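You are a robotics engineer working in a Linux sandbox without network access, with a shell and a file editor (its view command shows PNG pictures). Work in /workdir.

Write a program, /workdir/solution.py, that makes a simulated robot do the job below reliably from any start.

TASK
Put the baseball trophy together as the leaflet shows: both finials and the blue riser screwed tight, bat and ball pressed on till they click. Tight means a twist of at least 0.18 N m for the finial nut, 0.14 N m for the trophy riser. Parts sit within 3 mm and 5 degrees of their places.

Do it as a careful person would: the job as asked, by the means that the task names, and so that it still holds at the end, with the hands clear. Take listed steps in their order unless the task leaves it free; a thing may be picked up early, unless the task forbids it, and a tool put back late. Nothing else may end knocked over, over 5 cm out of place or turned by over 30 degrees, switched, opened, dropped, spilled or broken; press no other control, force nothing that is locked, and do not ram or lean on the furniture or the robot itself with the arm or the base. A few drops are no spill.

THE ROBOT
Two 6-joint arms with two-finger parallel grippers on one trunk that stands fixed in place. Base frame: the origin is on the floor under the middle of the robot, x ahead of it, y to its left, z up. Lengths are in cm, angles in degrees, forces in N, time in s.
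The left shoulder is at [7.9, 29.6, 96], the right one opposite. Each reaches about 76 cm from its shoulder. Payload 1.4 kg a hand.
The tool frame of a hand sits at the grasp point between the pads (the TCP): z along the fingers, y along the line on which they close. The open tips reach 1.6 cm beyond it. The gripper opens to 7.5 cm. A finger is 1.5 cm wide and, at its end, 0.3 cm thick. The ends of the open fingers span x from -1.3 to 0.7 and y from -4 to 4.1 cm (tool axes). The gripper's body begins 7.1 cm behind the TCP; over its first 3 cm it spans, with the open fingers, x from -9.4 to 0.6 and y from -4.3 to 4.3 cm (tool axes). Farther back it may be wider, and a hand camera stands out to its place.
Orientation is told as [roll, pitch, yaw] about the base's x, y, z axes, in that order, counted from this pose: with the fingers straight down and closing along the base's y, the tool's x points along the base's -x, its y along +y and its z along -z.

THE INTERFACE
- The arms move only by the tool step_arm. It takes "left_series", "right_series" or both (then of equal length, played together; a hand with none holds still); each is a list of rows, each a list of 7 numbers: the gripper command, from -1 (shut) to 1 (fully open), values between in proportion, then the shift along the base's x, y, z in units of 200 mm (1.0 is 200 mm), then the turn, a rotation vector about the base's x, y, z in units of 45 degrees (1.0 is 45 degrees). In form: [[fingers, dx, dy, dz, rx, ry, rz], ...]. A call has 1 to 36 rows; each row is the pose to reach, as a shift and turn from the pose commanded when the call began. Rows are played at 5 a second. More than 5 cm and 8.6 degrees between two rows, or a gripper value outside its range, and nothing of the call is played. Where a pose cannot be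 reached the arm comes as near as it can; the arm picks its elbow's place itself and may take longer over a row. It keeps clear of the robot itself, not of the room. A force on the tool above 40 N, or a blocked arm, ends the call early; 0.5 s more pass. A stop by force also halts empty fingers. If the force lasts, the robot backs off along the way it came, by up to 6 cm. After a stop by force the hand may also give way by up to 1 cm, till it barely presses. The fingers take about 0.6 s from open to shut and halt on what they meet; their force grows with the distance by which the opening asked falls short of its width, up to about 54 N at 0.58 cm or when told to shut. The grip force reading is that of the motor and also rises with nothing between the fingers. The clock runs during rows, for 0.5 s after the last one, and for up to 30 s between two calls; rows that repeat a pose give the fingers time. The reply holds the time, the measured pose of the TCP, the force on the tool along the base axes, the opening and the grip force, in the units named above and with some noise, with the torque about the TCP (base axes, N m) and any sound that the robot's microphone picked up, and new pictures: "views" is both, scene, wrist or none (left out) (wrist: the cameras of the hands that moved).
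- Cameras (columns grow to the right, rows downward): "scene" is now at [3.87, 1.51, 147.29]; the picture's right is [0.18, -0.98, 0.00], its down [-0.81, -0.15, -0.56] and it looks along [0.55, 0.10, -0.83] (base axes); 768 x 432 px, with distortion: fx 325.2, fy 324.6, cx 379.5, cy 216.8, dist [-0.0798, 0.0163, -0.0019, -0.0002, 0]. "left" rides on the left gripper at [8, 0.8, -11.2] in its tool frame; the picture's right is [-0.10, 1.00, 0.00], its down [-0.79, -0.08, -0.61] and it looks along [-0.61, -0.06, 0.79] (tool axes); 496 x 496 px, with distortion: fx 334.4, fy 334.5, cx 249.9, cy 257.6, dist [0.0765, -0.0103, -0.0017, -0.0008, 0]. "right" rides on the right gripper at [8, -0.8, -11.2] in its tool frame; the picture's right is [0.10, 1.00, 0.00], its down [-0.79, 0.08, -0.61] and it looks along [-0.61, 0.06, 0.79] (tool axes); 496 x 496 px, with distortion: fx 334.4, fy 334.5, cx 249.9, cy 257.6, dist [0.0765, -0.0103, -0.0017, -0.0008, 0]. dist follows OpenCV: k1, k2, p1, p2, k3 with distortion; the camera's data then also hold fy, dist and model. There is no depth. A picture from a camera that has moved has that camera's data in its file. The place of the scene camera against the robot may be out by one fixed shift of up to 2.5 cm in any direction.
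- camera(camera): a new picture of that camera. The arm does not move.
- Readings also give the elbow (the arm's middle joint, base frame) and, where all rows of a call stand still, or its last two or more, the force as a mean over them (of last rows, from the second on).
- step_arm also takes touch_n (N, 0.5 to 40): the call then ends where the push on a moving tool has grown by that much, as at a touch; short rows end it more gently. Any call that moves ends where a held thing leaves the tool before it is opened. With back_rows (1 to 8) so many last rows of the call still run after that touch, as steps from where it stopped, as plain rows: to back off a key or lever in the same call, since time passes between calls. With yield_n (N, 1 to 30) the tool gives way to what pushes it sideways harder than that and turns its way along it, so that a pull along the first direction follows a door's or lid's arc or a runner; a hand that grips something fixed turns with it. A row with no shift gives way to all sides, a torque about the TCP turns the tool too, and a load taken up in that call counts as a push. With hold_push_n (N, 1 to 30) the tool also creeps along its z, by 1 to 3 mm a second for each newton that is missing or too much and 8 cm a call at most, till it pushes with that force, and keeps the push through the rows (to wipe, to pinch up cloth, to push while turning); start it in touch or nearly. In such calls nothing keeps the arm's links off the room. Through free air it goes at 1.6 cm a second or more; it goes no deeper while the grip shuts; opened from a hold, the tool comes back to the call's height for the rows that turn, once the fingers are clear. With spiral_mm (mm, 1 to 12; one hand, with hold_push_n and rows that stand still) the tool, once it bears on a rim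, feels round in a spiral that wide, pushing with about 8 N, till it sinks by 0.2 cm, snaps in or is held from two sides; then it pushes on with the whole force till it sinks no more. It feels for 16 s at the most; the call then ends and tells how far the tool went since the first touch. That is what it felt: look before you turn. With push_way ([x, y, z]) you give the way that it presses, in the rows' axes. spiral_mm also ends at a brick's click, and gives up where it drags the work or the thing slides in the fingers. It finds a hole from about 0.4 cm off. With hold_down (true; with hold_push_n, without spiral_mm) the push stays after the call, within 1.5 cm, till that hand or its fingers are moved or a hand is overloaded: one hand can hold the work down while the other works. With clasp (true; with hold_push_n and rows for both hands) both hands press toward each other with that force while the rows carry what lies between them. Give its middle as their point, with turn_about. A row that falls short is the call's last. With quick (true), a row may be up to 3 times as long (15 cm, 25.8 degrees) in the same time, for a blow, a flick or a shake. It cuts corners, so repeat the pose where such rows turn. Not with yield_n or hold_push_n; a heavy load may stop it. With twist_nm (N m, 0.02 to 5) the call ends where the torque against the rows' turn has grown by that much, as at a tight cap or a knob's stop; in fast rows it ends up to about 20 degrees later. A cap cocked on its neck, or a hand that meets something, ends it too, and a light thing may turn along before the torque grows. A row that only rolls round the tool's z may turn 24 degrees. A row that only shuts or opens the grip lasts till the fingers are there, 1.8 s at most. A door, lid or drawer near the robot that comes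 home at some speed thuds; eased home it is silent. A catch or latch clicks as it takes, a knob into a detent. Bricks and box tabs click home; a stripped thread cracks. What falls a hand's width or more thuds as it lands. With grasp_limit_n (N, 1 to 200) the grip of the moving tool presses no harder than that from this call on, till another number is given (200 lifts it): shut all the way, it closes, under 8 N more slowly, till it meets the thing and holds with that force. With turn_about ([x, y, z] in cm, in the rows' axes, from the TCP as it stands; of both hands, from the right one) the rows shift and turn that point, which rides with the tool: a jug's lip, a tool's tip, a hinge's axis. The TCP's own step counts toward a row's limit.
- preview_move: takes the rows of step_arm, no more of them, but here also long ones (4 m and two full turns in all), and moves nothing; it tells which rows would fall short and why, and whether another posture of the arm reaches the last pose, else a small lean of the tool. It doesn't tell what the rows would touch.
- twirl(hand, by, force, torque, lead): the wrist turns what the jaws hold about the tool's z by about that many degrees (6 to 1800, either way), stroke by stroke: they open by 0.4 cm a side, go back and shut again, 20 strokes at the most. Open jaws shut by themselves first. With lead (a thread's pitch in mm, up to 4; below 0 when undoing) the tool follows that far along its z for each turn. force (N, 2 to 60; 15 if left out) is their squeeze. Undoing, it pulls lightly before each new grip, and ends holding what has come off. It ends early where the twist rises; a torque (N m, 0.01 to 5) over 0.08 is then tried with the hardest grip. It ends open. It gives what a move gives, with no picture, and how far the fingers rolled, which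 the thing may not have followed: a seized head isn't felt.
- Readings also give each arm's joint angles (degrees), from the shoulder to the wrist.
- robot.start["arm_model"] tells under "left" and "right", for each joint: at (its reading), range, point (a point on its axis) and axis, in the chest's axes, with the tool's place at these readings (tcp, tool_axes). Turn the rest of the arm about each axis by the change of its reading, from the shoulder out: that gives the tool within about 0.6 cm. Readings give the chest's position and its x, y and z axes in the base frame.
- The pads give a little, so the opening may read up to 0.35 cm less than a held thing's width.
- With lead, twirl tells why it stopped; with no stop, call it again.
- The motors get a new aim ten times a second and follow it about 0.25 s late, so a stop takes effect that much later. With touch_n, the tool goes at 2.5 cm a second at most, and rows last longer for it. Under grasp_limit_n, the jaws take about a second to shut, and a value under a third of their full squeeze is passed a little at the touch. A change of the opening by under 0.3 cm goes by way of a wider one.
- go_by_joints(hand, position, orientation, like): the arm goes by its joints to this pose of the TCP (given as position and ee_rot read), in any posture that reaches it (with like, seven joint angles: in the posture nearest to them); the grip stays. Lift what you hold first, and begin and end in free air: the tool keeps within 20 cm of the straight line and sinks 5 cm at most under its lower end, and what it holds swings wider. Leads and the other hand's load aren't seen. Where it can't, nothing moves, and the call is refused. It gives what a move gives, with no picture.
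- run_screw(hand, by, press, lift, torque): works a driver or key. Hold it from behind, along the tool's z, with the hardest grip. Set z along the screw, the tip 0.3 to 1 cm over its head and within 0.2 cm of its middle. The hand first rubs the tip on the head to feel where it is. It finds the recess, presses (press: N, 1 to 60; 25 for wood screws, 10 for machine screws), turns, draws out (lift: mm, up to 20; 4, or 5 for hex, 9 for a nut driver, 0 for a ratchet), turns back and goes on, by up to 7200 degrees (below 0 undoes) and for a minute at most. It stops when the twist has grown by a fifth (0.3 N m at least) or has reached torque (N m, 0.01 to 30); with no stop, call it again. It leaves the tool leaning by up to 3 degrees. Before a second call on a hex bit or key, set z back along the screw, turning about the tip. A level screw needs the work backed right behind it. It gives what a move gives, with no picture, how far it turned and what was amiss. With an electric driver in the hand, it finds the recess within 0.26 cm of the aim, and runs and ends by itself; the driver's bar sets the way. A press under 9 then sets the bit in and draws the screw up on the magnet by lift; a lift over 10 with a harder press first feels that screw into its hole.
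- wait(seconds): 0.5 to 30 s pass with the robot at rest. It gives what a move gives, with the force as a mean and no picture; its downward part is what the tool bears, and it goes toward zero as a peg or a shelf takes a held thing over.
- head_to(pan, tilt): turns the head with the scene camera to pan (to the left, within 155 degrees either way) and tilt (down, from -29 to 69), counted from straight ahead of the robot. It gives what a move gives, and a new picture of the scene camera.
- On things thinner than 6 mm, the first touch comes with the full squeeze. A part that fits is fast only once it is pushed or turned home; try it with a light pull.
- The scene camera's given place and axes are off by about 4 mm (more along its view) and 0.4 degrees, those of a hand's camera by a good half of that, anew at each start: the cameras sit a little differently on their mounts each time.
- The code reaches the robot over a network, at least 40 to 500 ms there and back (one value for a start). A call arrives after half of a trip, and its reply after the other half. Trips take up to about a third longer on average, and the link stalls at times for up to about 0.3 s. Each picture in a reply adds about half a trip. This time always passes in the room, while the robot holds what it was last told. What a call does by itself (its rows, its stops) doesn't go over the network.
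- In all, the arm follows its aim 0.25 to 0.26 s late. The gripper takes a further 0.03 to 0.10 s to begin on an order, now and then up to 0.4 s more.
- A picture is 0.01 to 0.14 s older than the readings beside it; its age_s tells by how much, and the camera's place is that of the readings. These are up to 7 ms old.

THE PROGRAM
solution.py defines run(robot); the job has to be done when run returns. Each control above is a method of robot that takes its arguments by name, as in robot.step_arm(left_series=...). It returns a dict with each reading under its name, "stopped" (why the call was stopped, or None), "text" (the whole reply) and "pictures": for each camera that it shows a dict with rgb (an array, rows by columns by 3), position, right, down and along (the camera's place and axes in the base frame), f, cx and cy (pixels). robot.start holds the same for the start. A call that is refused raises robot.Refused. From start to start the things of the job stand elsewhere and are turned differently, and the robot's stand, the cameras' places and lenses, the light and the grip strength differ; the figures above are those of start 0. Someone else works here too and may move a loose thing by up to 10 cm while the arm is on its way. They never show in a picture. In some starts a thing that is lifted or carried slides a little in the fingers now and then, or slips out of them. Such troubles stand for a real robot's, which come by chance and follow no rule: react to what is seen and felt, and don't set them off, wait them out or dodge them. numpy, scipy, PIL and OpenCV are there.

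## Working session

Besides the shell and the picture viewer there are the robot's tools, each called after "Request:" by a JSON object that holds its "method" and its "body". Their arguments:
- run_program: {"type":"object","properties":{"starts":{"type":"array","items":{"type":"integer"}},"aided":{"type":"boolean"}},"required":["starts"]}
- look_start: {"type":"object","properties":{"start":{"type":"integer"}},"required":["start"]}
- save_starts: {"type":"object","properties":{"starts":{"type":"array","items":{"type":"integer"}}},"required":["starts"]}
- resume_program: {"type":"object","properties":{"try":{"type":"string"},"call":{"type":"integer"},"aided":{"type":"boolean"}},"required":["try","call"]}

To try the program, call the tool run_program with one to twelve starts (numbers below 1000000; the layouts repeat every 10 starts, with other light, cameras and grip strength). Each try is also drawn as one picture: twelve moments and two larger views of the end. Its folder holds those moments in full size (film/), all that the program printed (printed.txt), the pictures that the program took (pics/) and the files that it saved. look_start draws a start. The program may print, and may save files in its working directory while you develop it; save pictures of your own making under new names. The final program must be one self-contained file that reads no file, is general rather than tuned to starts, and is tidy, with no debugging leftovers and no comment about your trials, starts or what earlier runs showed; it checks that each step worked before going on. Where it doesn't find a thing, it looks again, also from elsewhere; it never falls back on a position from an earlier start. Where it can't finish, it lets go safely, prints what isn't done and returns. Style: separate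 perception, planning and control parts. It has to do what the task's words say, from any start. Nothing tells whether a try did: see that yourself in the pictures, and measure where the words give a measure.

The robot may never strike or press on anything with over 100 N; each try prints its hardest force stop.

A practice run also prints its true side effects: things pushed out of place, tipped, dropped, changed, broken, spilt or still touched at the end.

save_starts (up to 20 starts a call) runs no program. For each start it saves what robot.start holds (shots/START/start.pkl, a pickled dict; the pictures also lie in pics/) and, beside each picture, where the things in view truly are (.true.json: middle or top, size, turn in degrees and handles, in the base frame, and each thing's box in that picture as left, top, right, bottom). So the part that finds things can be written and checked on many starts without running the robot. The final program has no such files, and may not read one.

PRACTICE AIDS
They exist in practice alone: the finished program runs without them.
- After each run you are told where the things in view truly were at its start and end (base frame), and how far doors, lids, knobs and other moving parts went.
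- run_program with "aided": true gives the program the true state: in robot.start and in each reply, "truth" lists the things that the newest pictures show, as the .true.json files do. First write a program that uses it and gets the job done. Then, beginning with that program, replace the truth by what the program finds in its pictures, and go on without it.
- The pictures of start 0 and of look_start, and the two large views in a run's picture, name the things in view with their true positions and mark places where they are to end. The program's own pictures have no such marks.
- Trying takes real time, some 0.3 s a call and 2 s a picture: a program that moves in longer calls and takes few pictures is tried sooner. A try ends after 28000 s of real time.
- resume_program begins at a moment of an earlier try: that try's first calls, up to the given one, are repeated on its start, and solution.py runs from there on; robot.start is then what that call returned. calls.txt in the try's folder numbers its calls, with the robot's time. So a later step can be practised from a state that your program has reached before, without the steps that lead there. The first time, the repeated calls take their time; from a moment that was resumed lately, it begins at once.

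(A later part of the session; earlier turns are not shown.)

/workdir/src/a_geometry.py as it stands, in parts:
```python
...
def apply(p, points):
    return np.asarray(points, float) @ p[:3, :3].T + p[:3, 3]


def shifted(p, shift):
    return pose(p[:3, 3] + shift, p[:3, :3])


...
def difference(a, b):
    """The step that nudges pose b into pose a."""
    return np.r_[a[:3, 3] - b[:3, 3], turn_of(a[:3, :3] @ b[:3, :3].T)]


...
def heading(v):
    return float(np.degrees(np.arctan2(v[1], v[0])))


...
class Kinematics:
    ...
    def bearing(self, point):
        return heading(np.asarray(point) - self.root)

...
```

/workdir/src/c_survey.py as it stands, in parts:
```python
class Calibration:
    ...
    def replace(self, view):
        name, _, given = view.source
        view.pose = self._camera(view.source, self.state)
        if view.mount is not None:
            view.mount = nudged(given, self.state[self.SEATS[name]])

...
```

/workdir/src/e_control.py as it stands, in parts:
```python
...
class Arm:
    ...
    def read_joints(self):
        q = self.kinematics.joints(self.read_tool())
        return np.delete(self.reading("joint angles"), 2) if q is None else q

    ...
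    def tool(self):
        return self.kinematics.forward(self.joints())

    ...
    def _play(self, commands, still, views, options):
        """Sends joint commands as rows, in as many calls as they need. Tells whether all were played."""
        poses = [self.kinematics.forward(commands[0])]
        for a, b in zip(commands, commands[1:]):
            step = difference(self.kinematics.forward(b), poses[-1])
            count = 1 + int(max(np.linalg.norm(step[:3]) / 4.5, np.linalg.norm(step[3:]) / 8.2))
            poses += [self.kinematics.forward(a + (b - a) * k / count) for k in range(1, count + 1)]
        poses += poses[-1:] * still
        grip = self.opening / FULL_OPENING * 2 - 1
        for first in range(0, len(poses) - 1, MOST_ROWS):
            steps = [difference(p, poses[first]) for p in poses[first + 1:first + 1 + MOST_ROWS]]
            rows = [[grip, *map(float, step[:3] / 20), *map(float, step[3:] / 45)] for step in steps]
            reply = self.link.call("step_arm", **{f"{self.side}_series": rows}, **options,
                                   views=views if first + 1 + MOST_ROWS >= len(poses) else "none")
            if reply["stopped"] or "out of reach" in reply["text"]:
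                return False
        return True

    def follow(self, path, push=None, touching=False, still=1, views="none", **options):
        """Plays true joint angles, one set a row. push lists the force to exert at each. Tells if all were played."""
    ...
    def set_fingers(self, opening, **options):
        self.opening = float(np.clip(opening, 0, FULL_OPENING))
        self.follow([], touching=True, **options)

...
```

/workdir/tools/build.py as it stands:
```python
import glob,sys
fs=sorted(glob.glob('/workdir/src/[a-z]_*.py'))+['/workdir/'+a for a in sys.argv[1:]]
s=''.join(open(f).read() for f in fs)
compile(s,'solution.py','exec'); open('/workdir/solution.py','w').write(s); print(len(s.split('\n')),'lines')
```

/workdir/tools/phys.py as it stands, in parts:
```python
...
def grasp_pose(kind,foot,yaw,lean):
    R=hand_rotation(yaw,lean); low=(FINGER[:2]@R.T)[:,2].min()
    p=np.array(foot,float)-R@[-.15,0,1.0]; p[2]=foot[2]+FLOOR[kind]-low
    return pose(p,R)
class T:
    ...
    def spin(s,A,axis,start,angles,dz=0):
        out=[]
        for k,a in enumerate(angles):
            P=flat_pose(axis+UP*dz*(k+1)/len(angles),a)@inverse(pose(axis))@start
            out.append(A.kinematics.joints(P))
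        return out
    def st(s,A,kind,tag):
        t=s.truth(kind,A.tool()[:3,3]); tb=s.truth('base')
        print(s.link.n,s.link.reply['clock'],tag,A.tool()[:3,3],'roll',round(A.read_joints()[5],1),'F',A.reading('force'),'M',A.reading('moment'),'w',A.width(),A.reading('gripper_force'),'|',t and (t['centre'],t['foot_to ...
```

```bash
cd /workdir && sed -e 's/np.float64//g; s/array//g' runs/017_start5/printed.txt | cut -c1-200 | head -16
```

```text
1 438.5 open [ 33.44 -12.22  89.14] roll 12.7 F [-1.1, 0.5, 0.0] M [-0.03, 0.0, -0.02] w 5.03 0.0 | ([33.0, -11.6, 88.9], 87.2, 75.0) ([37.2, -7.6], -136.0, 0)
   miss [-0.14 -0.03 -0.08 -0.13 -0.05  0.99]
5 448.7 shut [ 33.53 -12.05  89.12] roll -80.6 F [-0.1, -0.9, 2.2] M [0.02, 0.1, 0.02] w 2.53 6.6 | ([33.0, -11.6, 88.9], 87.2, 75.0) ([37.2, -7.6], -136.0, 0)
6 454.8 turned [ 33.58 -12.28  89.01] roll 79.4 F [4.0, 1.0, 0.2] M [0.1, -0.12, 0.08] w 2.52 6.6 | ([33.0, -11.6, 88.9], 87.1, -99.0) ([37.2, -7.6], -136.0, 0)
   miss [-0.03 -0.06 -0.03  0.13  0.1   0.59]
11 468.4 shut [ 33.55 -12.14  89.01] roll -80.5 F [0.1, -1.0, 2.1] M [0.06, 0.01, 0.07] w 2.5 11.0 | ([33.0, -11.6, 88.9], 87.1, -99.0) ([37.2, -7.6], -136.0, 0)
12 474.5 turned [ 33.55 -12.21  88.88] roll 79.5 F [3.0, 1.6, 0.4] M [0.12, -0.22, 0.1] w 2.5 10.4 | ([33.0, -11.6, 88.8], 87.1, 86.0) ([37.2, -7.6], -136.0, 0)
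   miss [-0.03 -0.07 -0.31 -0.23  0.49  0.92]
17 488.3 shut [ 33.55 -12.15  88.76] roll -80.7 F [1.0, -1.4, 1.0] M [0.05, 0.08, 0.03] w 2.51 11.2 | ([33.0, -11.6, 88.8], 87.1, 86.0) ([37.2, -7.6], -136.0, 0)
18 494.4 turned [ 33.49 -12.15  88.64] roll 79.6 F [5.6, 0.4, -1.4] M [0.18, -0.07, 0.12] w 2.51 10.5 | ([33.0, -11.6, 88.8], 87.0, -89.0) ([37.2, -7.6], -136.0, 0)
   miss [ 0.06 -0.1  -0.11 -0.46  0.11  0.7 ]
23 508.2 shut [ 33.6  -12.22  88.82] roll -80.5 F [-0.5, -1.9, 2.9] M [0.08, 0.1, 0.05] w 2.56 11.1 | ([33.0, -11.6, 88.8], 87.0, -90.0) ([37.2, -7.6], -136.0, 0)
24 517.1 turned [ 33.45 -12.15  88.71] roll 79.7 F [3.9, 0.7, -0.4] M [0.02, -0.09, 0.08] w 2.56 11.2 | ([33.0, -11.6, 88.7], 87.0, 96.0) ([37.2, -7.6], -136.0, 0)
   miss [ 0.12 -0.04 -0.05  0.05  0.21  1.  ]
29 530.7 shut [ 33.61 -12.22  88.82] roll -80.9 F [1.0, 0.6, 3.6] M [0.07, 0.03, 0.06] w 2.57 6.3 | ([33.0, -11.6, 88.7], 87.0, 96.0) ([37.2, -7.6], -136.0, 0)
30 536.8 turned [ 33.44 -12.15  88.7 ] roll 79.5 F [4.1, 1.3, -0.2] M [0.03, -0.13, 0.09] w 2.57 6.0 | ([33.0, -11.6, 88.7], 86.9, -77.0) ([37.2, -7.6], -136.0, 0)
```

```bash
cd /workdir && for r in 011 012 014 015 017; do echo == $r; ls -l --time-style=+%T runs/${r}*/solution.py runs/${r}*/printed.txt runs/${r}*/film.png | awk '{print $6,$7}'; ls -l --time-style=+%T runs/${r}*/pics/*.png | awk '{print $6,$7}' | sed 's/runs.*pics.//' | awk 'NR%4==0' | tr '\n' ' '; echo; done; nproc; uptime
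```

```text
== 011
00:00:00 runs/011_start5/film.png
15:13:52 runs/011_start5/printed.txt
15:06:52 runs/011_start5/solution.py
00:00:00 010_scene.png 00:00:00 032_right.png 00:00:00 074_right.png 00:00:00 095_right.png 00:00:00 100_right.png 00:00:00 105_right.png 00:00:00 133_right.png 00:00:00 156_right.png 00:00:00 161_right.png 00:00:00 171_right.png 00:00:00 212_right.png 00:00:00 224_right.png 00:00:00 229_right.png 
== 012
00:00:00 runs/012_start5/film.png
15:15:35 runs/012_start5/printed.txt
15:15:21 runs/012_start5/solution.py
00:00:00 010_scene.png 00:00:00 019_right.png 00:00:00 024_right.png 00:00:00 029_right.png 00:00:00 034_right.png 00:00:00 039_right.png 00:00:00 043_right.png 00:00:00 048_right.png 00:00:00 053_right.png 00:00:00 058_right.png 00:00:00 063_right.png 00:00:00 067_right.png 00:00:00 072_right.png 00:00:00 077_right.png 00:00:00 082_right.png 00:00:00 087_right.png 00:00:00 091_right.png 00:00:00 096_right.png 
== 014
00:00:00 runs/014_start5/film.png
15:31:17 runs/014_start5/printed.txt
15:26:13 runs/014_start5/solution.py
00:00:00 251_left.png 00:00:00 273_left.png 00:00:00 281_left.png 
== 015
00:00:00 runs/015_start5/film.png
15:57:50 runs/015_start5/printed.txt
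15:50:50 runs/015_start5/solution.py
00:00:00 309_right.png 00:00:00 325_right.png 00:00:00 333_right.png 
== 017
00:00:00 runs/017_start5/film.png
16:06:04 runs/017_start5/printed.txt
16:01:39 runs/017_start5/solution.py
00:00:00 339_right.png 00:00:00 353_right.png 00:00:00 366_right.png 00:00:00 379_right.png 
2
 16:10:11 up  1:58,  0 users,  load average: 0.00, 0.00, 0.00
```

```bash
cd /workdir && python3 - <<'E'
s=open('src/e_control.py').read()
s=s.replace("""            count = 1 + int(max(np.linalg.norm(step[:3]) / 4.5, np.linalg.norm(step[3:]) / 8.2))
""","""            size = max(np.linalg.norm(step[:3]) / 4.5, np.linalg.norm(step[3:]) / 8.2)
            count = 1 + int(size / (3 if options.get("quick") else 1))
""")
open('src/e_control.py','w').write(s)
E
cat > tools/t7.py <<'E'

def run(robot):
    s=T(robot); A=s.arms['right']; s.cal.state[6:12]=[0.06,0.01,0.13,-0.86,2.89,-0.45]
    axis=np.array([33.53,-12.15,86.95]); b=A.kinematics.bearing(axis)
    for k in range(8):
        A.set_fingers(4.8,still=0)
        g=grasp_pose('finial',axis,b+112,0); g=shifted(g,g[:3,0]*-.1)
        a0=(heading(g[:,1])-heading(A.tool()[:,1]))%360
        A.follow(s.spin(A,axis,g,-a0*np.linspace(1,0,13)[1:]**1.3),quick=True); print('   miss',difference(A.tool(),g))
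        A.set_fingers(0,grasp_limit_n=10,still=0); s.st(A,'finial','shut')
        ok=A.follow(s.spin(A,axis,A.tool(),np.linspace(0,-222,16)[1:],-.06),twist_nm=.15,quick=True,views='wrist'); s.st(A,'finial','turned')
        axis[2]-=.06
        if not ok: break
E
python3 tools/build.py tools/phys.py tools/t7.py
```

```text
949 lines
```

Request:
{"method": "resume_program", "body": {"try": "017_start5", "call": 327, "aided": true}}

```text
start 5: the program ran to its end; ended at 639 s after 20 calls; force stops 0; side effects: trophy finial0 is still touched; picture: runs/018_start5/film.png
truly, at the start (base frame, cm): trophy base middle [37.2, -7.6, 81.0], turned -136.0 degrees; trophy column middle [34.2, 4.1, 78.0], turned -110.0 degrees; trophy column middle [50.0, 2.2, 78.0], turned -32.0 degrees; marble slab middle [60.3, 19.0, 75.3], turned 67.0 degrees; little bat middle [44.5, 4.8, 77.6], turned 21.0 degrees; finial nut middle [44.8, -18.3, 75.7], turned 73.0 degrees; finial nut middle [30.3, -22.6, 75.7], turned 17.0 degrees; trophy riser middle [34.0, -37.7, 76.2], turned 45.0 degrees; trophy ball middle [46.2, -28.9, 76.9], turned -175.0 degrees
truly, at the end (base frame, cm): trophy base middle [37.2, -7.6, 81.0], turned -136.0 degrees; trophy column middle [33.0, -11.6, 81.2], turned -102.0 degrees; trophy column middle [41.3, -3.6, 81.2], turned -9.0 degrees; marble slab middle [37.2, -7.7, 86.5], turned 44.0 degrees; little bat middle [37.2, -7.6, 80.8], turned 21.0 degrees; finial nut middle [33.0, -11.6, 88.3], turned 67.0 degrees; finial nut middle [30.3, -22.6, 75.7], turned 17.0 degrees; trophy riser middle [34.0, -37.7, 76.2], turned 45.0 degrees; trophy ball middle [46.2, -28.9, 76.9], turned -175.0 degrees; brown carton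 right bottom flap middle [41.2, 67.0, 74.4], turned to -0.0 degrees (shut 90.0, open 0.0); brown carton back bottom flap middle [41.0, 70.5, 75.1], turned to 0.0 degrees (shut 90.0, open 0.0); brown carton right wall middle [50.2, 66.5, 74.4], turned to 2.0 degrees (shut 90.0, open 0.0); brown carton back wall middle [50.4, 70.0, 75.1], turned to 178.0 degrees (shut 90.0, open 0.0); brown carton front bottom flap middle [41.9, 85.5, 74.2], turned to 0.0 degrees (shut 90.0, open 0.0); leaflet middle [75.3, -13.2, 87.3], turned -89.0 degrees; red tape gun middle [53.3, 43.7, 76.9], turned 7.0 degrees
truly, parts that move: brown carton right bottom flap turns from 90 (shut) to 0 (open) degrees: -0 at the start, -0 to -0 on the way, -0 at the end; brown carton back bottom flap turns from 90 (shut) to 0 (open) degrees: 0 at the start, 0 to 0 on the way, 0 at the end; brown carton right wall turns from 90 (shut) to 0 (open) degrees: 2 at the start, 2 to 2 on the way, 2 at the end; brown carton back wall turns from 90 (shut) to 0 (open) degrees: 178 at the start, 178 to 178 on the way, 178 at the end; brown carton front bottom flap turns from 90 (shut) to 0 (open) degrees: 0 at the start, 0 to 0 on the way, 0 at the end
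   miss [-0.18 -0.02  0.38 -1.58  0.09 -2.78]
3 583.2 shut [ 33.57 -12.08  89.34] roll -101.4 F [3.5, 2.7, -0.6] M [0.0, 0.08, -0.07] w 2.54 12.0 | ([33.0, -11.6, 88.6], 86.9, -66.0) ([37.2, -7.6], -136.0, 0)
4 588.2 turned [ 33.44 -12.16  89.13] roll 102.1 F [4.0, 2.1, 0.1] M [-0.02, -0.19, 0.06] w 2.54 12.0 | ([33.0, -11.6, 88.5], 86.8, 77.0) ([37.2, -7.6], -136.0, 0)
   miss [ 0.01  0.02  0.24 -0.53 -0.45 -2.53]
7 595.6 shut [ 33.63 -12.17  89.1 ] roll -101.9 F [2.9, 2.9, -0.3] M [-0.08, 0.07, -0.02] w 2.53 11.0 | ([33.0, -11.6, 88.5], 86.8, 78.0) ([37.2, -7.6], -136.0, 0)
8 601.4 turned [ 33.46 -12.12  88.85] roll 102.9 F [3.6, 0.4, -0.5] M [0.01, -0.18, 0.1] w 2.53 11.3 | ([33.0, -11.6, 88.5], 86.7, -142.0) ([37.2, -7.6], -136.0, 0)
   miss [ 0.07 -0.02  0.24 -0.36 -0.33 -1.93]
11 608.8 shut [ 33.66 -12.22  88.99] roll -102.9 F [2.1, 2.8, 0.2] M [-0.09, 0.07, -0.08] w 2.51 10.5 | ([33.0, -11.6, 88.5], 86.7, -142.0) ([37.2, -7.6], -136.0, 0)
12 614.2 turned [ 33.45 -12.04  88.75] roll 101.6 F [3.5, 0.8, 0.2] M [0.08, -0.15, 0.09] w 2.51 11.0 | ([33.0, -11.6, 88.4], 86.7, 0.0) ([37.2, -7.6], -136.0, 0)
   miss [-0.06  0.08  0.15 -0.44 -0.51 -2.43]
15 620.9 shut [ 33.55 -12.15  88.91] roll -102.2 F [2.0, 3.2, 1.4] M [-0.06, 0.06, -0.06] w 2.55 7.5 | ([33.0, -11.6, 88.4], 86.7, 1.0) ([37.2, -7.6], -136.0, 0)
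16 626.7 turned [ 33.49 -12.2   88.67] roll 102.1 F [3.6, 0.8, -0.8] M [0.05, -0.11, 0.14] w 2.54 6.5 | ([33.0, -11.6, 88.4], 86.6, 146.0) ([37.2, -7.6], -136.0, 0)
   miss [ 0.12  0.05  0.17 -0.88 -0.06 -2.4 ]
19 633.4 shut [ 33.66 -12.15  88.85] roll -102.2 F [1.5, 1.3, 0.1] M [-0.08, 0.11, -0.01] w 2.53 11.1 | ([33.0, -11.6, 88.4], 86.6, 146.0) ([37.2, -7.6], -136.0, 0)
     >> stopped in row 13 (right hand): the torque grew by the amount asked; the commanded pose is now the measured one
20 639.0 turned [ 33.18 -12.12  88.64] roll 47.1 F [-4.4, 0.3, 0.3] M [-0.04, 0.04, -0.13] w 2.58 12.3 | ([33.0, -11.6, 88.3], 86.6, 67.0) ([37.2, -7.6], -136.0, 0)
```

```bash
cd /workdir && sed -e 's/np.float64//g; s/array//g' runs/018_start5/printed.txt | cut -c1-200 | head -12
```

```text
   miss [-0.18 -0.02  0.38 -1.58  0.09 -2.78]
3 583.2 shut [ 33.57 -12.08  89.34] roll -101.4 F [3.5, 2.7, -0.6] M [0.0, 0.08, -0.07] w 2.54 12.0 | ([33.0, -11.6, 88.6], 86.9, -66.0) ([37.2, -7.6], -136.0, 0)
4 588.2 turned [ 33.44 -12.16  89.13] roll 102.1 F [4.0, 2.1, 0.1] M [-0.02, -0.19, 0.06] w 2.54 12.0 | ([33.0, -11.6, 88.5], 86.8, 77.0) ([37.2, -7.6], -136.0, 0)
   miss [ 0.01  0.02  0.24 -0.53 -0.45 -2.53]
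7 595.6 shut [ 33.63 -12.17  89.1 ] roll -101.9 F [2.9, 2.9, -0.3] M [-0.08, 0.07, -0.02] w 2.53 11.0 | ([33.0, -11.6, 88.5], 86.8, 78.0) ([37.2, -7.6], -136.0, 0)
8 601.4 turned [ 33.46 -12.12  88.85] roll 102.9 F [3.6, 0.4, -0.5] M [0.01, -0.18, 0.1] w 2.53 11.3 | ([33.0, -11.6, 88.5], 86.7, -142.0) ([37.2, -7.6], -136.0, 0)
   miss [ 0.07 -0.02  0.24 -0.36 -0.33 -1.93]
11 608.8 shut [ 33.66 -12.22  88.99] roll -102.9 F [2.1, 2.8, 0.2] M [-0.09, 0.07, -0.08] w 2.51 10.5 | ([33.0, -11.6, 88.5], 86.7, -142.0) ([37.2, -7.6], -136.0, 0)
12 614.2 turned [ 33.45 -12.04  88.75] roll 101.6 F [3.5, 0.8, 0.2] M [0.08, -0.15, 0.09] w 2.51 11.0 | ([33.0, -11.6, 88.4], 86.7, 0.0) ([37.2, -7.6], -136.0, 0)
   miss [-0.06  0.08  0.15 -0.44 -0.51 -2.43]
15 620.9 shut [ 33.55 -12.15  88.91] roll -102.2 F [2.0, 3.2, 1.4] M [-0.06, 0.06, -0.06] w 2.55 7.5 | ([33.0, -11.6, 88.4], 86.7, 1.0) ([37.2, -7.6], -136.0, 0)
16 626.7 turned [ 33.49 -12.2   88.67] roll 102.1 F [3.6, 0.8, -0.8] M [0.05, -0.11, 0.14] w 2.54 6.5 | ([33.0, -11.6, 88.4], 86.6, 146.0) ([37.2, -7.6], -136.0, 0)
```

```bash
cd /workdir && cat > tools/t8.py <<'E'

def run(robot):
    s=T(robot); A=s.arms['right']; s.cal.state[6:12]=[0.06,0.01,0.13,-0.86,2.89,-0.45]; A.opening=0
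    A.set_fingers(0,grasp_limit_n=45,views='wrist'); s.st(A,'finial','shut')
    for Tq in (.1,.2,.2,.3,.3,.3,.3,.3,.3,.4,.4,.4,.5,.5,.5,.6,.6):
        q=A.read_joints(); c0=q+A.lead; c=c0.copy(); c[5]=q[5]+A.play[5]+np.degrees(Tq/10)
        A._play([c0,c],1,'wrist',{}); A.lead=c-A.read_joints(); s.st(A,'finial',f'T {Tq} adv {(A.read_joints()-q)[5]:.2f} lead {A.lead}')
        if 'crack' in s.link.reply['text']: break
E
python3 tools/build.py tools/phys.py tools/t8.py; tail -1 runs/018_start5/calls.txt
```

```text
944 lines
347 639.0 s step_arm
```

Request:
{"method": "resume_program", "body": {"try": "018_start5", "call": 347, "aided": true}}

```text
start 5: the program ran to its end; ended at 658 s after 18 calls; force stops 0; side effects: trophy finial0 is still touched; picture: runs/019_start5/film.png
truly, at the start (base frame, cm): trophy base middle [37.2, -7.6, 81.0], turned -136.0 degrees; trophy column middle [34.2, 4.1, 78.0], turned -110.0 degrees; trophy column middle [50.0, 2.2, 78.0], turned -32.0 degrees; marble slab middle [60.3, 19.0, 75.3], turned 67.0 degrees; little bat middle [44.5, 4.8, 77.6], turned 21.0 degrees; finial nut middle [44.8, -18.3, 75.7], turned 73.0 degrees; finial nut middle [30.3, -22.6, 75.7], turned 17.0 degrees; trophy riser middle [34.0, -37.7, 76.2], turned 45.0 degrees; trophy ball middle [46.2, -28.9, 76.9], turned -175.0 degrees
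truly, at the end (base frame, cm): trophy base middle [37.2, -7.6, 81.0], turned -136.0 degrees; trophy column middle [33.0, -11.6, 81.2], turned -102.0 degrees; trophy column middle [41.3, -3.6, 81.2], turned -9.0 degrees; marble slab middle [37.2, -7.7, 86.5], turned 44.0 degrees; little bat middle [37.2, -7.6, 80.8], turned 21.0 degrees; finial nut middle [33.0, -11.6, 88.3], turned 70.0 degrees; finial nut middle [30.3, -22.6, 75.7], turned 17.0 degrees; trophy riser middle [34.0, -37.7, 76.2], turned 45.0 degrees; trophy ball middle [46.2, -28.9, 76.9], turned -175.0 degrees; brown carton right bottom flap middle [41.2, 67.0, 74.4], turned to -0.0 degrees (shut 90.0, open 0.0); brown carton back bottom flap middle [41.0, 70.5, 75.1], turned to 0.0 degrees (shut 90.0, open 0.0); brown carton right wall middle [50.2, 66.5, 74.4], turned to 2.0 degrees (shut 90.0, open 0.0); brown carton back wall middle [50.4, 70.0, 75.1], turned to 178.0 degrees (shut 90.0, open 0.0); brown carton front bottom flap middle [41.9, 85.5, 74.2], turned to 0.0 degrees (shut 90.0, open 0.0); leaflet middle [75.3, -13.2, 87.3], turned -89.0 degrees; red tape gun middle [53.3, 43.7, 76.9], turned 7.0 degrees
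truly, parts that move: brown carton right bottom flap turns from 90 (shut) to 0 (open) degrees: -0 at the start, -0 to -0 on the way, -0 at the end; brown carton back bottom flap turns from 90 (shut) to 0 (open) degrees: 0 at the start, 0 to 0 on the way, 0 at the end; brown carton right wall turns from 90 (shut) to 0 (open) degrees: 2 at the start, 2 to 2 on the way, 2 at the end; brown carton back wall turns from 90 (shut) to 0 (open) degrees: 178 at the start, 178 to 178 on the way, 178 at the end; brown carton front bottom flap turns from 90 (shut) to 0 (open) degrees: 0 at the start, 0 to 0 on the way, 0 at the end
 -0.8, -0.6] M [-0.16, 0.14, -0.14] w 2.48 41.2 | ([33.0, -11.6, 88.3], 86.6, 69.0) ([37.2, -7.6], -136.0, 0)
8 647.3 T 0.3 adv -0.13 lead [-0.14 -0.24  0.44  0.03  0.13  2.55] [ 33.25 -12.22  88.66] roll 42.9 F [-3.0, 0.5, 0.8] M [-0.14, 0.13, -0.19] w 2.48 41.2 | ([33.0, -11.6, 88.3], 86.6, 69.0) ([37.2, -7.6], -136.0, 0)
9 648.4 T 0.3 adv -0.10 lead [-0.13 -0.25  0.45  0.02  0.13  2.52] [ 33.25 -12.23  88.66] roll 42.8 F [-4.4, -0.6, 0.0] M [-0.25, 0.14, -0.19] w 2.48 40.8 | ([33.0, -11.6, 88.3], 86.6, 69.0) ([37.2, -7.6], -136.0, 0)
10 649.4 T 0.3 adv -0.21 lead [-0.12 -0.22  0.41  0.08  0.2   2.63] [ 33.25 -12.23  88.66] roll 42.6 F [-3.4, -0.8, 0.2] M [-0.3, 0.19, -0.19] w 2.48 41.6 | ([33.0, -11.6, 88.3], 86.6, 69.0) ([37.2, -7.6], -136.0, 0)
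11 650.7 T 0.4 adv -0.04 lead [-0.18 -0.21  0.4   0.16  0.13  3.03] [ 33.26 -12.21  88.65] roll 42.5 F [-4.0, -2.1, -0.4] M [0.0, 0.04, -0.17] w 2.48 41.0 | ([33.0, -11.6, 88.3], 86.6, 69.0) ([37.2, -7.6], -136.0, 0)
12 651.7 T 0.4 adv -0.09 lead [-0.19 -0.23  0.42  0.15  0.13  3.08] [ 33.26 -12.21  88.65] roll 42.4 F [-3.7, -1.3, 0.5] M [-0.01, 0.11, -0.17] w 2.48 41.3 | ([33.0, -11.6, 88.3], 86.6, 69.0) ([37.2, -7.6], -136.0, 0)
13 652.8 T 0.4 adv -0.09 lead [-0.2  -0.24  0.44  0.14  0.13  3.08] [ 33.26 -12.21  88.65] roll 42.3 F [-3.8, -0.7, 0.4] M [-0.06, 0.07, -0.18] w 2.48 41.3 | ([33.0, -11.6, 88.3], 86.6, 69.0) ([37.2, -7.6], -136.0, 0)
14 653.8 T 0.5 adv -0.03 lead [-0.17 -0.27  0.48  0.12  0.13  3.59] [ 33.28 -12.22  88.65] roll 42.3 F [-2.6, -0.8, 0.3] M [-0.31, 0.15, -0.06] w 2.48 41.7 | ([33.0, -11.6, 88.3], 86.6, 70.0) ([37.2, -7.6], -136.0, 0)
15 654.9 T 0.5 adv 0.00 lead [-0.17 -0.27  0.48  0.12  0.13  3.56] [ 33.28 -12.22  88.65] roll 42.3 F [-2.3, 0.1, 0.0] M [-0.09, 0.08, -0.02] w 2.48 41.7 | ([33.0, -11.6, 88.3], 86.6, 70.0) ([37.2, -7.6], -136.0, 0)
16 655.9 T 0.5 adv -0.08 lead [-0.19 -0.31  0.54  0.1   0.13  3.65] [ 33.29 -12.21  88.65] roll 42.2 F [-2.5, -1.4, 0.0] M [-0.09, 0.08, -0.05] w 2.48 41.3 | ([33.0, -11.6, 88.3], 86.6, 70.0) ([37.2, -7.6], -136.0, 0)
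17 657.0 T 0.6 adv 0.09 lead [-0.08 -0.37  0.61 -0.04  0.12  4.05] [ 33.3  -12.27  88.65] roll 42.3 F [-4.3, -1.0, 0.7] M [-0.23, 0.13, -0.01] w 2.48 40.7 | ([33.0, -11.6, 88.3], 86.6, 70.0) ([37.2, -7.6], -136.0, 0)
18 658.0 T 0.6 adv 0.02 lead [-0.1  -0.36  0.59 -0.04  0.12  4.12] [ 33.29 -12.26  88.65] roll 42.3 F [-3.9, -1.1, -0.1] M [-0.18, 0.07, -0.01] w 2.48 41.6 | ([33.0, -11.6, 88.3], 86.6, 70.0) ([37.2, -7.6], -136.0, 0)
```

```bash
cd /workdir && sed -e 's/np.float64//g; s/array//g' runs/019_start5/printed.txt | cut -c1-250 | head -8
```

```text
1 640.0 shut [ 33.24 -12.16  88.62] roll 44.6 F [-4.4, -1.6, 0.6] M [-0.28, 0.16, -0.16] w 2.48 41.1 | ([33.0, -11.6, 88.3], 86.6, 67.0) ([37.2, -7.6], -136.0, 0)
2 641.1 T 0.1 adv -0.77 lead [-0.08 -0.19  0.33  0.01  0.14  2.04] [ 33.23 -12.2   88.65] roll 43.8 F [-4.7, -1.2, -0.8] M [-0.27, 0.1, -0.23] w 2.48 41.5 | ([33.0, -11.6, 88.3], 86.6, 68.0) ([37.2, -7.6], -136.0, 0)
3 642.1 T 0.2 adv -0.22 lead [-0.06 -0.18  0.32  0.07  0.21  2.06] [ 33.24 -12.2   88.65] roll 43.6 F [-4.0, -0.2, -0.7] M [-0.22, 0.17, -0.2] w 2.48 41.4 | ([33.0, -11.6, 88.3], 86.6, 68.0) ([37.2, -7.6], -136.0, 0)
4 643.2 T 0.2 adv -0.24 lead [-0.12 -0.16  0.31  0.11  0.14  2.08] [ 33.24 -12.2   88.65] roll 43.4 F [-3.1, 0.2, 0.2] M [-0.29, 0.2, -0.2] w 2.48 41.4 | ([33.0, -11.6, 88.3], 86.6, 68.0) ([37.2, -7.6], -136.0, 0)
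5 644.2 T 0.3 adv -0.13 lead [-0.1  -0.18  0.34  0.1   0.14  2.55] [ 33.25 -12.22  88.65] roll 43.2 F [-3.6, 0.3, -0.3] M [-0.33, 0.25, -0.22] w 2.48 41.2 | ([33.0, -11.6, 88.3], 86.6, 69.0) ([37.2, -7.6], -136.0, 0)
6 645.2 T 0.3 adv -0.14 lead [-0.16 -0.19  0.37  0.06  0.13  2.56] [ 33.23 -12.2   88.66] roll 43.1 F [-2.2, -1.0, 0.3] M [-0.23, 0.2, -0.14] w 2.48 41.4 | ([33.0, -11.6, 88.3], 86.6, 69.0) ([37.2, -7.6], -136.0, 0)
7 646.3 T 0.3 adv -0.10 lead [-0.16 -0.22  0.42  0.04  0.13  2.52] [ 33.24 -12.2   88.66] roll 43.0 F [-2.5, -0.8, -0.6] M [-0.16, 0.14, -0.14] w 2.48 41.2 | ([33.0, -11.6, 88.3], 86.6, 69.0) ([37.2, -7.6], -136.0, 0)
8 647.3 T 0.3 adv -0.13 lead [-0.14 -0.24  0.44  0.03  0.13  2.55] [ 33.25 -12.22  88.66] roll 42.9 F [-3.0, 0.5, 0.8] M [-0.14, 0.13, -0.19] w 2.48 41.2 | ([33.0, -11.6, 88.3], 86.6, 69.0) ([37.2, -7.6], -136.0, 0)
```

```bash
cd /workdir && cat > tools/t8.py <<'E'

def run(robot):
    s=T(robot); A=s.arms['right']; s.cal.state[6:12]=[0.06,0.01,0.13,-0.86,2.89,-0.45]; A.opening=0
    axis=np.array([33.53,-12.15,86.6]); b=A.kinematics.bearing(axis)
    A.set_fingers(4.8,still=0)
    g=grasp_pose('finial',axis,b+20,0); g=shifted(g,g[:3,0]*-.1)
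    a0=(heading(g[:,1])-heading(A.tool()[:,1]))%360
    A.follow(s.spin(A,axis,g,[*np.linspace(-a0,8,6)[1:],8,6,4,2,0]),quick=True,views='wrist',still=2); print('   miss',difference(A.tool(),g)); s.st(A,'finial','free')
    A.set_fingers(0,grasp_limit_n=45,views='wrist'); s.st(A,'finial',f'shut {A.lead}')
    g=A.tool(); axis=apply(g,[-.1,0,1.9]); a=0
    for k in range(26):
        a-=2 if A.lead[5]<2 else 1
        A.follow(s.spin(A,axis,g,[a]),touching=True,views='wrist'); s.st(A,'finial',f'a {a} lead {A.lead}')
        if 'crack' in s.link.reply['text'] or A.lead[5]>7: break
E
python3 tools/build.py tools/phys.py tools/t8.py
```

```text
950 lines
```

Request:
{"method": "resume_program", "body": {"try": "018_start5", "call": 347, "aided": true}}

```text
start 5: the program ran to its end; ended at 672 s after 29 calls; force stops 0; side effects: trophy finial0 is still touched; picture: runs/020_start5/film.png
truly, at the start (base frame, cm): trophy base middle [37.2, -7.6, 81.0], turned -136.0 degrees; trophy column middle [34.2, 4.1, 78.0], turned -110.0 degrees; trophy column middle [50.0, 2.2, 78.0], turned -32.0 degrees; marble slab middle [60.3, 19.0, 75.3], turned 67.0 degrees; little bat middle [44.5, 4.8, 77.6], turned 21.0 degrees; finial nut middle [44.8, -18.3, 75.7], turned 73.0 degrees; finial nut middle [30.3, -22.6, 75.7], turned 17.0 degrees; trophy riser middle [34.0, -37.7, 76.2], turned 45.0 degrees; trophy ball middle [46.2, -28.9, 76.9], turned -175.0 degrees
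truly, at the end (base frame, cm): trophy base middle [37.2, -7.6, 81.0], turned -136.0 degrees; trophy column middle [33.0, -11.6, 81.2], turned -102.0 degrees; trophy column middle [41.3, -3.6, 81.2], turned -9.0 degrees; marble slab middle [37.2, -7.7, 86.5], turned 44.0 degrees; little bat middle [37.2, -7.6, 80.8], turned 21.0 degrees; finial nut middle [33.0, -11.6, 88.3], turned 49.0 degrees; finial nut middle [30.3, -22.6, 75.7], turned 17.0 degrees; trophy riser middle [34.0, -37.7, 76.2], turned 45.0 degrees; trophy ball middle [46.2, -28.9, 76.9], turned -175.0 degrees; brown carton right bottom flap middle [41.2, 67.0, 74.4], turned to -0.0 degrees (shut 90.0, open 0.0); brown carton back bottom flap middle [41.0, 70.5, 75.1], turned to 0.0 degrees (shut 90.0, open 0.0); brown carton right wall middle [50.2, 66.5, 74.4], turned to 2.0 degrees (shut 90.0, open 0.0); brown carton back wall middle [50.4, 70.0, 75.1], turned to 178.0 degrees (shut 90.0, open 0.0); leaflet middle [75.3, -13.2, 87.3], turned -89.0 degrees; brown carton front bottom flap middle [41.9, 85.5, 74.2], turned to 0.0 degrees (shut 90.0, open 0.0); red tape gun middle [53.3, 43.7, 76.9], turned 7.0 degrees
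truly, parts that move: brown carton right bottom flap turns from 90 (shut) to 0 (open) degrees: -0 at the start, -0 to -0 on the way, -0 at the end; brown carton back bottom flap turns from 90 (shut) to 0 (open) degrees: 0 at the start, 0 to 0 on the way, 0 at the end; brown carton right wall turns from 90 (shut) to 0 (open) degrees: 2 at the start, 2 to 2 on the way, 2 at the end; brown carton back wall turns from 90 (shut) to 0 (open) degrees: 178 at the start, 178 to 178 on the way, 178 at the end; brown carton front bottom flap turns from 90 (shut) to 0 (open) degrees: 0 at the start, 0 to 0 on the way, 0 at the end; brown carton left bottom flap turns from 90 (shut) to 0 (open) degrees: 0 at the start, 0 to 0 on the way, 0 at the end
([37.2, -7.6], -136.0, 0)
18 660.3 a -18 lead [-0.75 -1.25  0.99 -0.63 -0.59  3.09] [ 33.57 -12.3   88.59] roll -8.0 F [3.3, 1.9, -0.1] M [-0.01, 0.09, 0.46] w 2.48 41.1 | ([33.0, -11.6, 88.3], 86.6, 56.0) ([37.2, -7.6], -136.0, 0)
19 661.3 a -19 lead [-0.72 -1.26  0.97  0.65 -0.59  3.01] [ 33.52 -12.35  88.6 ] roll -7.1 F [4.8, 4.2, -0.2] M [0.03, 0.12, 0.44] w 2.48 40.6 | ([33.0, -11.6, 88.3], 86.6, 55.0) ([37.2, -7.6], -136.0, 0)
20 662.4 a -20 lead [-0.77 -1.22  0.92 -0.53 -0.67  2.96] [ 33.58 -12.3   88.59] roll -6.1 F [4.4, 2.3, 0.7] M [-0.03, 0.08, 0.49] w 2.48 40.7 | ([33.0, -11.6, 88.3], 86.6, 54.0) ([37.2, -7.6], -136.0, 0)
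21 663.4 a -21 lead [-0.85  1.22 -0.98  0.75 -0.69  2.89] [ 33.49 -12.31  88.56] roll -5.2 F [-4.6, -3.2, -0.4] M [0.0, 0.0, 0.49] w 2.48 41.3 | ([33.0, -11.6, 88.3], 86.6, 53.0) ([37.2, -7.6], -136.0, 0)
22 664.5 a -22 lead [-0.84  1.17 -0.9   0.67 -0.69  3.09] [ 33.5  -12.32  88.55] roll -4.5 F [-4.4, -2.7, 0.6] M [0.0, -0.1, 0.47] w 2.48 41.0 | ([33.0, -11.6, 88.3], 86.6, 53.0) ([37.2, -7.6], -136.0, 0)
23 665.5 a -23 lead [-0.8  -1.25  0.97 -0.59 -0.67  3.14] [ 33.56 -12.3   88.58] roll -3.7 F [3.8, 2.9, 1.3] M [-0.01, 0.09, 0.48] w 2.48 41.6 | ([33.0, -11.6, 88.3], 86.6, 52.0) ([37.2, -7.6], -136.0, 0)
24 666.5 a -24 lead [-0.82 -1.05  0.7   0.93 -0.66  3.31] [ 33.49 -12.34  88.6 ] roll -3.0 F [6.0, 3.6, 0.4] M [-0.02, 0.13, 0.47] w 2.48 41.0 | ([33.0, -11.6, 88.3], 86.6, 52.0) ([37.2, -7.6], -136.0, 0)
25 667.6 a -25 lead [-0.86  1.25 -1.05  0.84 -0.67  3.37] [ 33.49 -12.32  88.54] roll -2.2 F [-2.2, -1.8, -0.1] M [0.01, -0.03, 0.53] w 2.48 40.9 | ([33.0, -11.6, 88.3], 86.6, 51.0) ([37.2, -7.6], -136.0, 0)
26 668.6 a -26 lead [-0.88  1.23 -1.02  0.77 -0.75  3.25] [ 33.48 -12.33  88.55] roll -1.1 F [-4.9, -1.9, -0.1] M [0.05, -0.03, 0.51] w 2.48 41.1 | ([33.0, -11.6, 88.3], 86.6, 51.0) ([37.2, -7.6], -136.0, 0)
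27 669.6 a -27 lead [-0.89  1.24 -1.01  0.81 -0.74  3.24] [ 33.49 -12.32  88.55] roll -0.3 F [-2.9, -2.0, -0.8] M [0.01, -0.01, 0.52] w 2.49 41.3 | ([33.0, -11.6, 88.3], 86.6, 50.0) ([37.2, -7.6], -136.0, 0)
28 670.7 a -28 lead [-0.94  1.27 -1.03  0.84 -0.74  3.69] [ 33.49 -12.32  88.55] roll 0.2 F [-4.3, -3.5, -1.0] M [0.04, -0.07, 0.55] w 2.49 41.1 | ([33.0, -11.6, 88.3], 86.6, 50.0) ([37.2, -7.6], -136.0, 0)
29 671.7 a -29 lead [-0.92  1.2  -0.97  0.78 -0.73  3.61] [ 33.49 -12.32  88.54] roll 1.1 F [-4.9, -2.7, -0.3] M [0.05, -0.07, 0.56] w 2.49 41.2 | ([33.0, -11.6, 88.3], 86.6, 49.0) ([37.2, -7.6], -136.0, 0)
```

```bash
cd /workdir && sed -e 's/np.float64//g; s/array//g' runs/020_start5/printed.txt | cut -c1-250 | head -19
```

```text
   miss [ 0.05 -0.21 -0.01 -0.48  0.03  5.17]
2 643.0 free [ 33.55 -12.4   88.59] roll -22.0 F [-5.0, -3.0, -1.7] M [0.06, -0.04, 0.06] w 4.8 0.2 | ([33.0, -11.6, 88.3], 86.6, 67.0) ([37.2, -7.6], -136.0, 0)
3 644.6 shut [-0.37  1.2  -0.92  0.7   0.46  0.28] [ 33.54 -12.4   88.58] roll -21.6 F [-5.5, -1.8, 0.3] M [0.0, -0.27, 0.11] w 2.45 41.3 | ([33.0, -11.6, 88.3], 86.6, 67.0) ([37.2, -7.6], -136.0, 0)
4 645.7 a -2 lead [-0.57  1.31 -1.06  0.74  0.46  1.98] [ 33.54 -12.4   88.58] roll -21.1 F [-5.3, -3.0, -0.2] M [0.14, -0.02, 0.3] w 2.45 41.2 | ([33.0, -11.6, 88.3], 86.6, 67.0) ([37.2, -7.6], -136.0, 0)
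5 646.7 a -4 lead [-0.62  1.16 -0.85  0.52 -0.57  2.13] [ 33.51 -12.36  88.58] roll -19.4 F [-4.1, -1.1, -0.5] M [-0.14, 0.01, 0.29] w 2.45 41.8 | ([33.0, -11.6, 88.3], 86.6, 65.0) ([37.2, -7.6], -136.0, 0)
6 647.8 a -5 lead [-0.64 -1.14 -1.01 -0.62 -0.56  1.91] [ 33.55 -12.29  88.62] roll -18.3 F [-1.7, -1.6, -5.1] M [-0.04, 0.17, 0.28] w 2.45 41.5 | ([33.0, -11.6, 88.3], 86.6, 64.0) ([37.2, -7.6], -136.0, 0)
7 648.8 a -7 lead [-0.72  1.09 -0.77  0.44 -0.61  2.32] [ 33.49 -12.32  88.58] roll -17.0 F [-5.8, -4.4, 0.0] M [0.1, -0.05, 0.33] w 2.45 40.9 | ([33.0, -11.6, 88.3], 86.6, 63.0) ([37.2, -7.6], -136.0, 0)
8 649.9 a -8 lead [-0.7  -1.23  0.98 -0.68 -0.57  2.45] [ 33.57 -12.29  88.6 ] roll -16.2 F [3.6, 2.9, 1.0] M [-0.08, 0.13, 0.3] w 2.45 41.1 | ([33.0, -11.6, 88.3], 86.6, 62.0) ([37.2, -7.6], -136.0, 0)
9 650.9 a -9 lead [-0.74  1.19 -0.99  0.67 -0.64  2.2 ] [ 33.48 -12.33  88.55] roll -15.1 F [-3.7, -3.7, -0.2] M [0.03, 0.12, 0.38] w 2.45 41.8 | ([33.0, -11.6, 88.3], 86.6, 61.0) ([37.2, -7.6], -136.0, 0)
10 651.9 a -10 lead [-0.71  1.18 -0.98  0.71 -0.55  2.53] [ 33.49 -12.33  88.53] roll -14.5 F [-4.1, -1.4, -0.4] M [-0.09, 0.01, 0.37] w 2.45 41.4 | ([33.0, -11.6, 88.3], 86.6, 61.0) ([37.2, -7.6], -136.0, 0)
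11 653.0 a -11 lead [-0.66 -1.16 -1.02  0.71 -0.54  2.48] [ 33.5  -12.34  88.61] roll -13.6 F [-2.0, -0.4, -3.6] M [-0.07, 0.11, 0.36] w 2.45 41.8 | ([33.0, -11.6, 88.3], 86.6, 60.0) ([37.2, -7.6], -136.0, 0)
12 654.0 a -12 lead [-0.68  1.26 -1.    0.75  0.43  2.56] [ 33.55 -12.37  88.57] roll -12.8 F [-3.8, -2.1, 0.3] M [0.08, 0.16, 0.39] w 2.45 41.3 | ([33.0, -11.6, 88.3], 86.6, 59.0) ([37.2, -7.6], -136.0, 0)
13 655.1 a -13 lead [-0.68  0.99 -0.68  0.42 -0.58  2.46] [ 33.52 -12.33  88.56] roll -11.8 F [-4.3, -4.1, 0.9] M [0.08, -0.11, 0.38] w 2.45 41.2 | ([33.0, -11.6, 88.3], 86.6, 59.0) ([37.2, -7.6], -136.0, 0)
14 656.1 a -14 lead [-0.68 -1.32  1.04 -0.7  -0.5   2.56] [ 33.56 -12.29  88.58] roll -11.0 F [4.1, 4.1, 1.7] M [-0.08, 0.08, 0.43] w 2.45 42.0 | ([33.0, -11.6, 88.3], 86.6, 58.0) ([37.2, -7.6], -136.0, 0)
15 657.2 a -15 lead [-0.72 -1.31  1.08  0.47  0.4   2.91] [ 33.53 -12.4   88.62] roll -10.5 F [4.0, 2.3, 0.1] M [-0.02, 0.11, 0.43] w 2.45 40.7 | ([33.0, -11.6, 88.3], 86.6, 58.0) ([37.2, -7.6], -136.0, 0)
16 658.2 a -16 lead [-0.68 -1.23  0.94 -0.59 -0.59  2.66] [ 33.57 -12.31  88.58] roll -9.4 F [5.0, 4.0, 0.0] M [-0.01, 0.15, 0.43] w 2.45 41.4 | ([33.0, -11.6, 88.3], 86.6, 56.0) ([37.2, -7.6], -136.0, 0)
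17 659.3 a -17 lead [-0.78  1.13 -0.85  0.53 -0.63  2.86] [ 33.48 -12.34  88.57] roll -8.7 F [-5.3, -2.7, 0.7] M [0.03, -0.01, 0.41] w 2.45 41.3 | ([33.0, -11.6, 88.3], 86.6, 56.0) ([37.2, -7.6], -136.0, 0)
18 660.3 a -18 lead [-0.75 -1.25  0.99 -0.63 -0.59  3.09] [ 33.57 -12.3   88.59] roll -8.0 F [3.3, 1.9, -0.1] M [-0.01, 0.09, 0.46] w 2.48 41.1 | ([33.0, -11.6, 88.3], 86.6, 56.0) ([37.2, -7.6], -136.0, 0)
19 661.3 a -19 lead [-0.72 -1.26  0.97  0.65 -0.59  3.01] [ 33.52 -12.35  88.6 ] roll -7.1 F [4.8, 4.2, -0.2] M [0.03, 0.12, 0.44] w 2.48 40.6 | ([33.0, -11.6, 88.3], 86.6, 55.0) ([37.2, -7.6], -136.0, 0)
```

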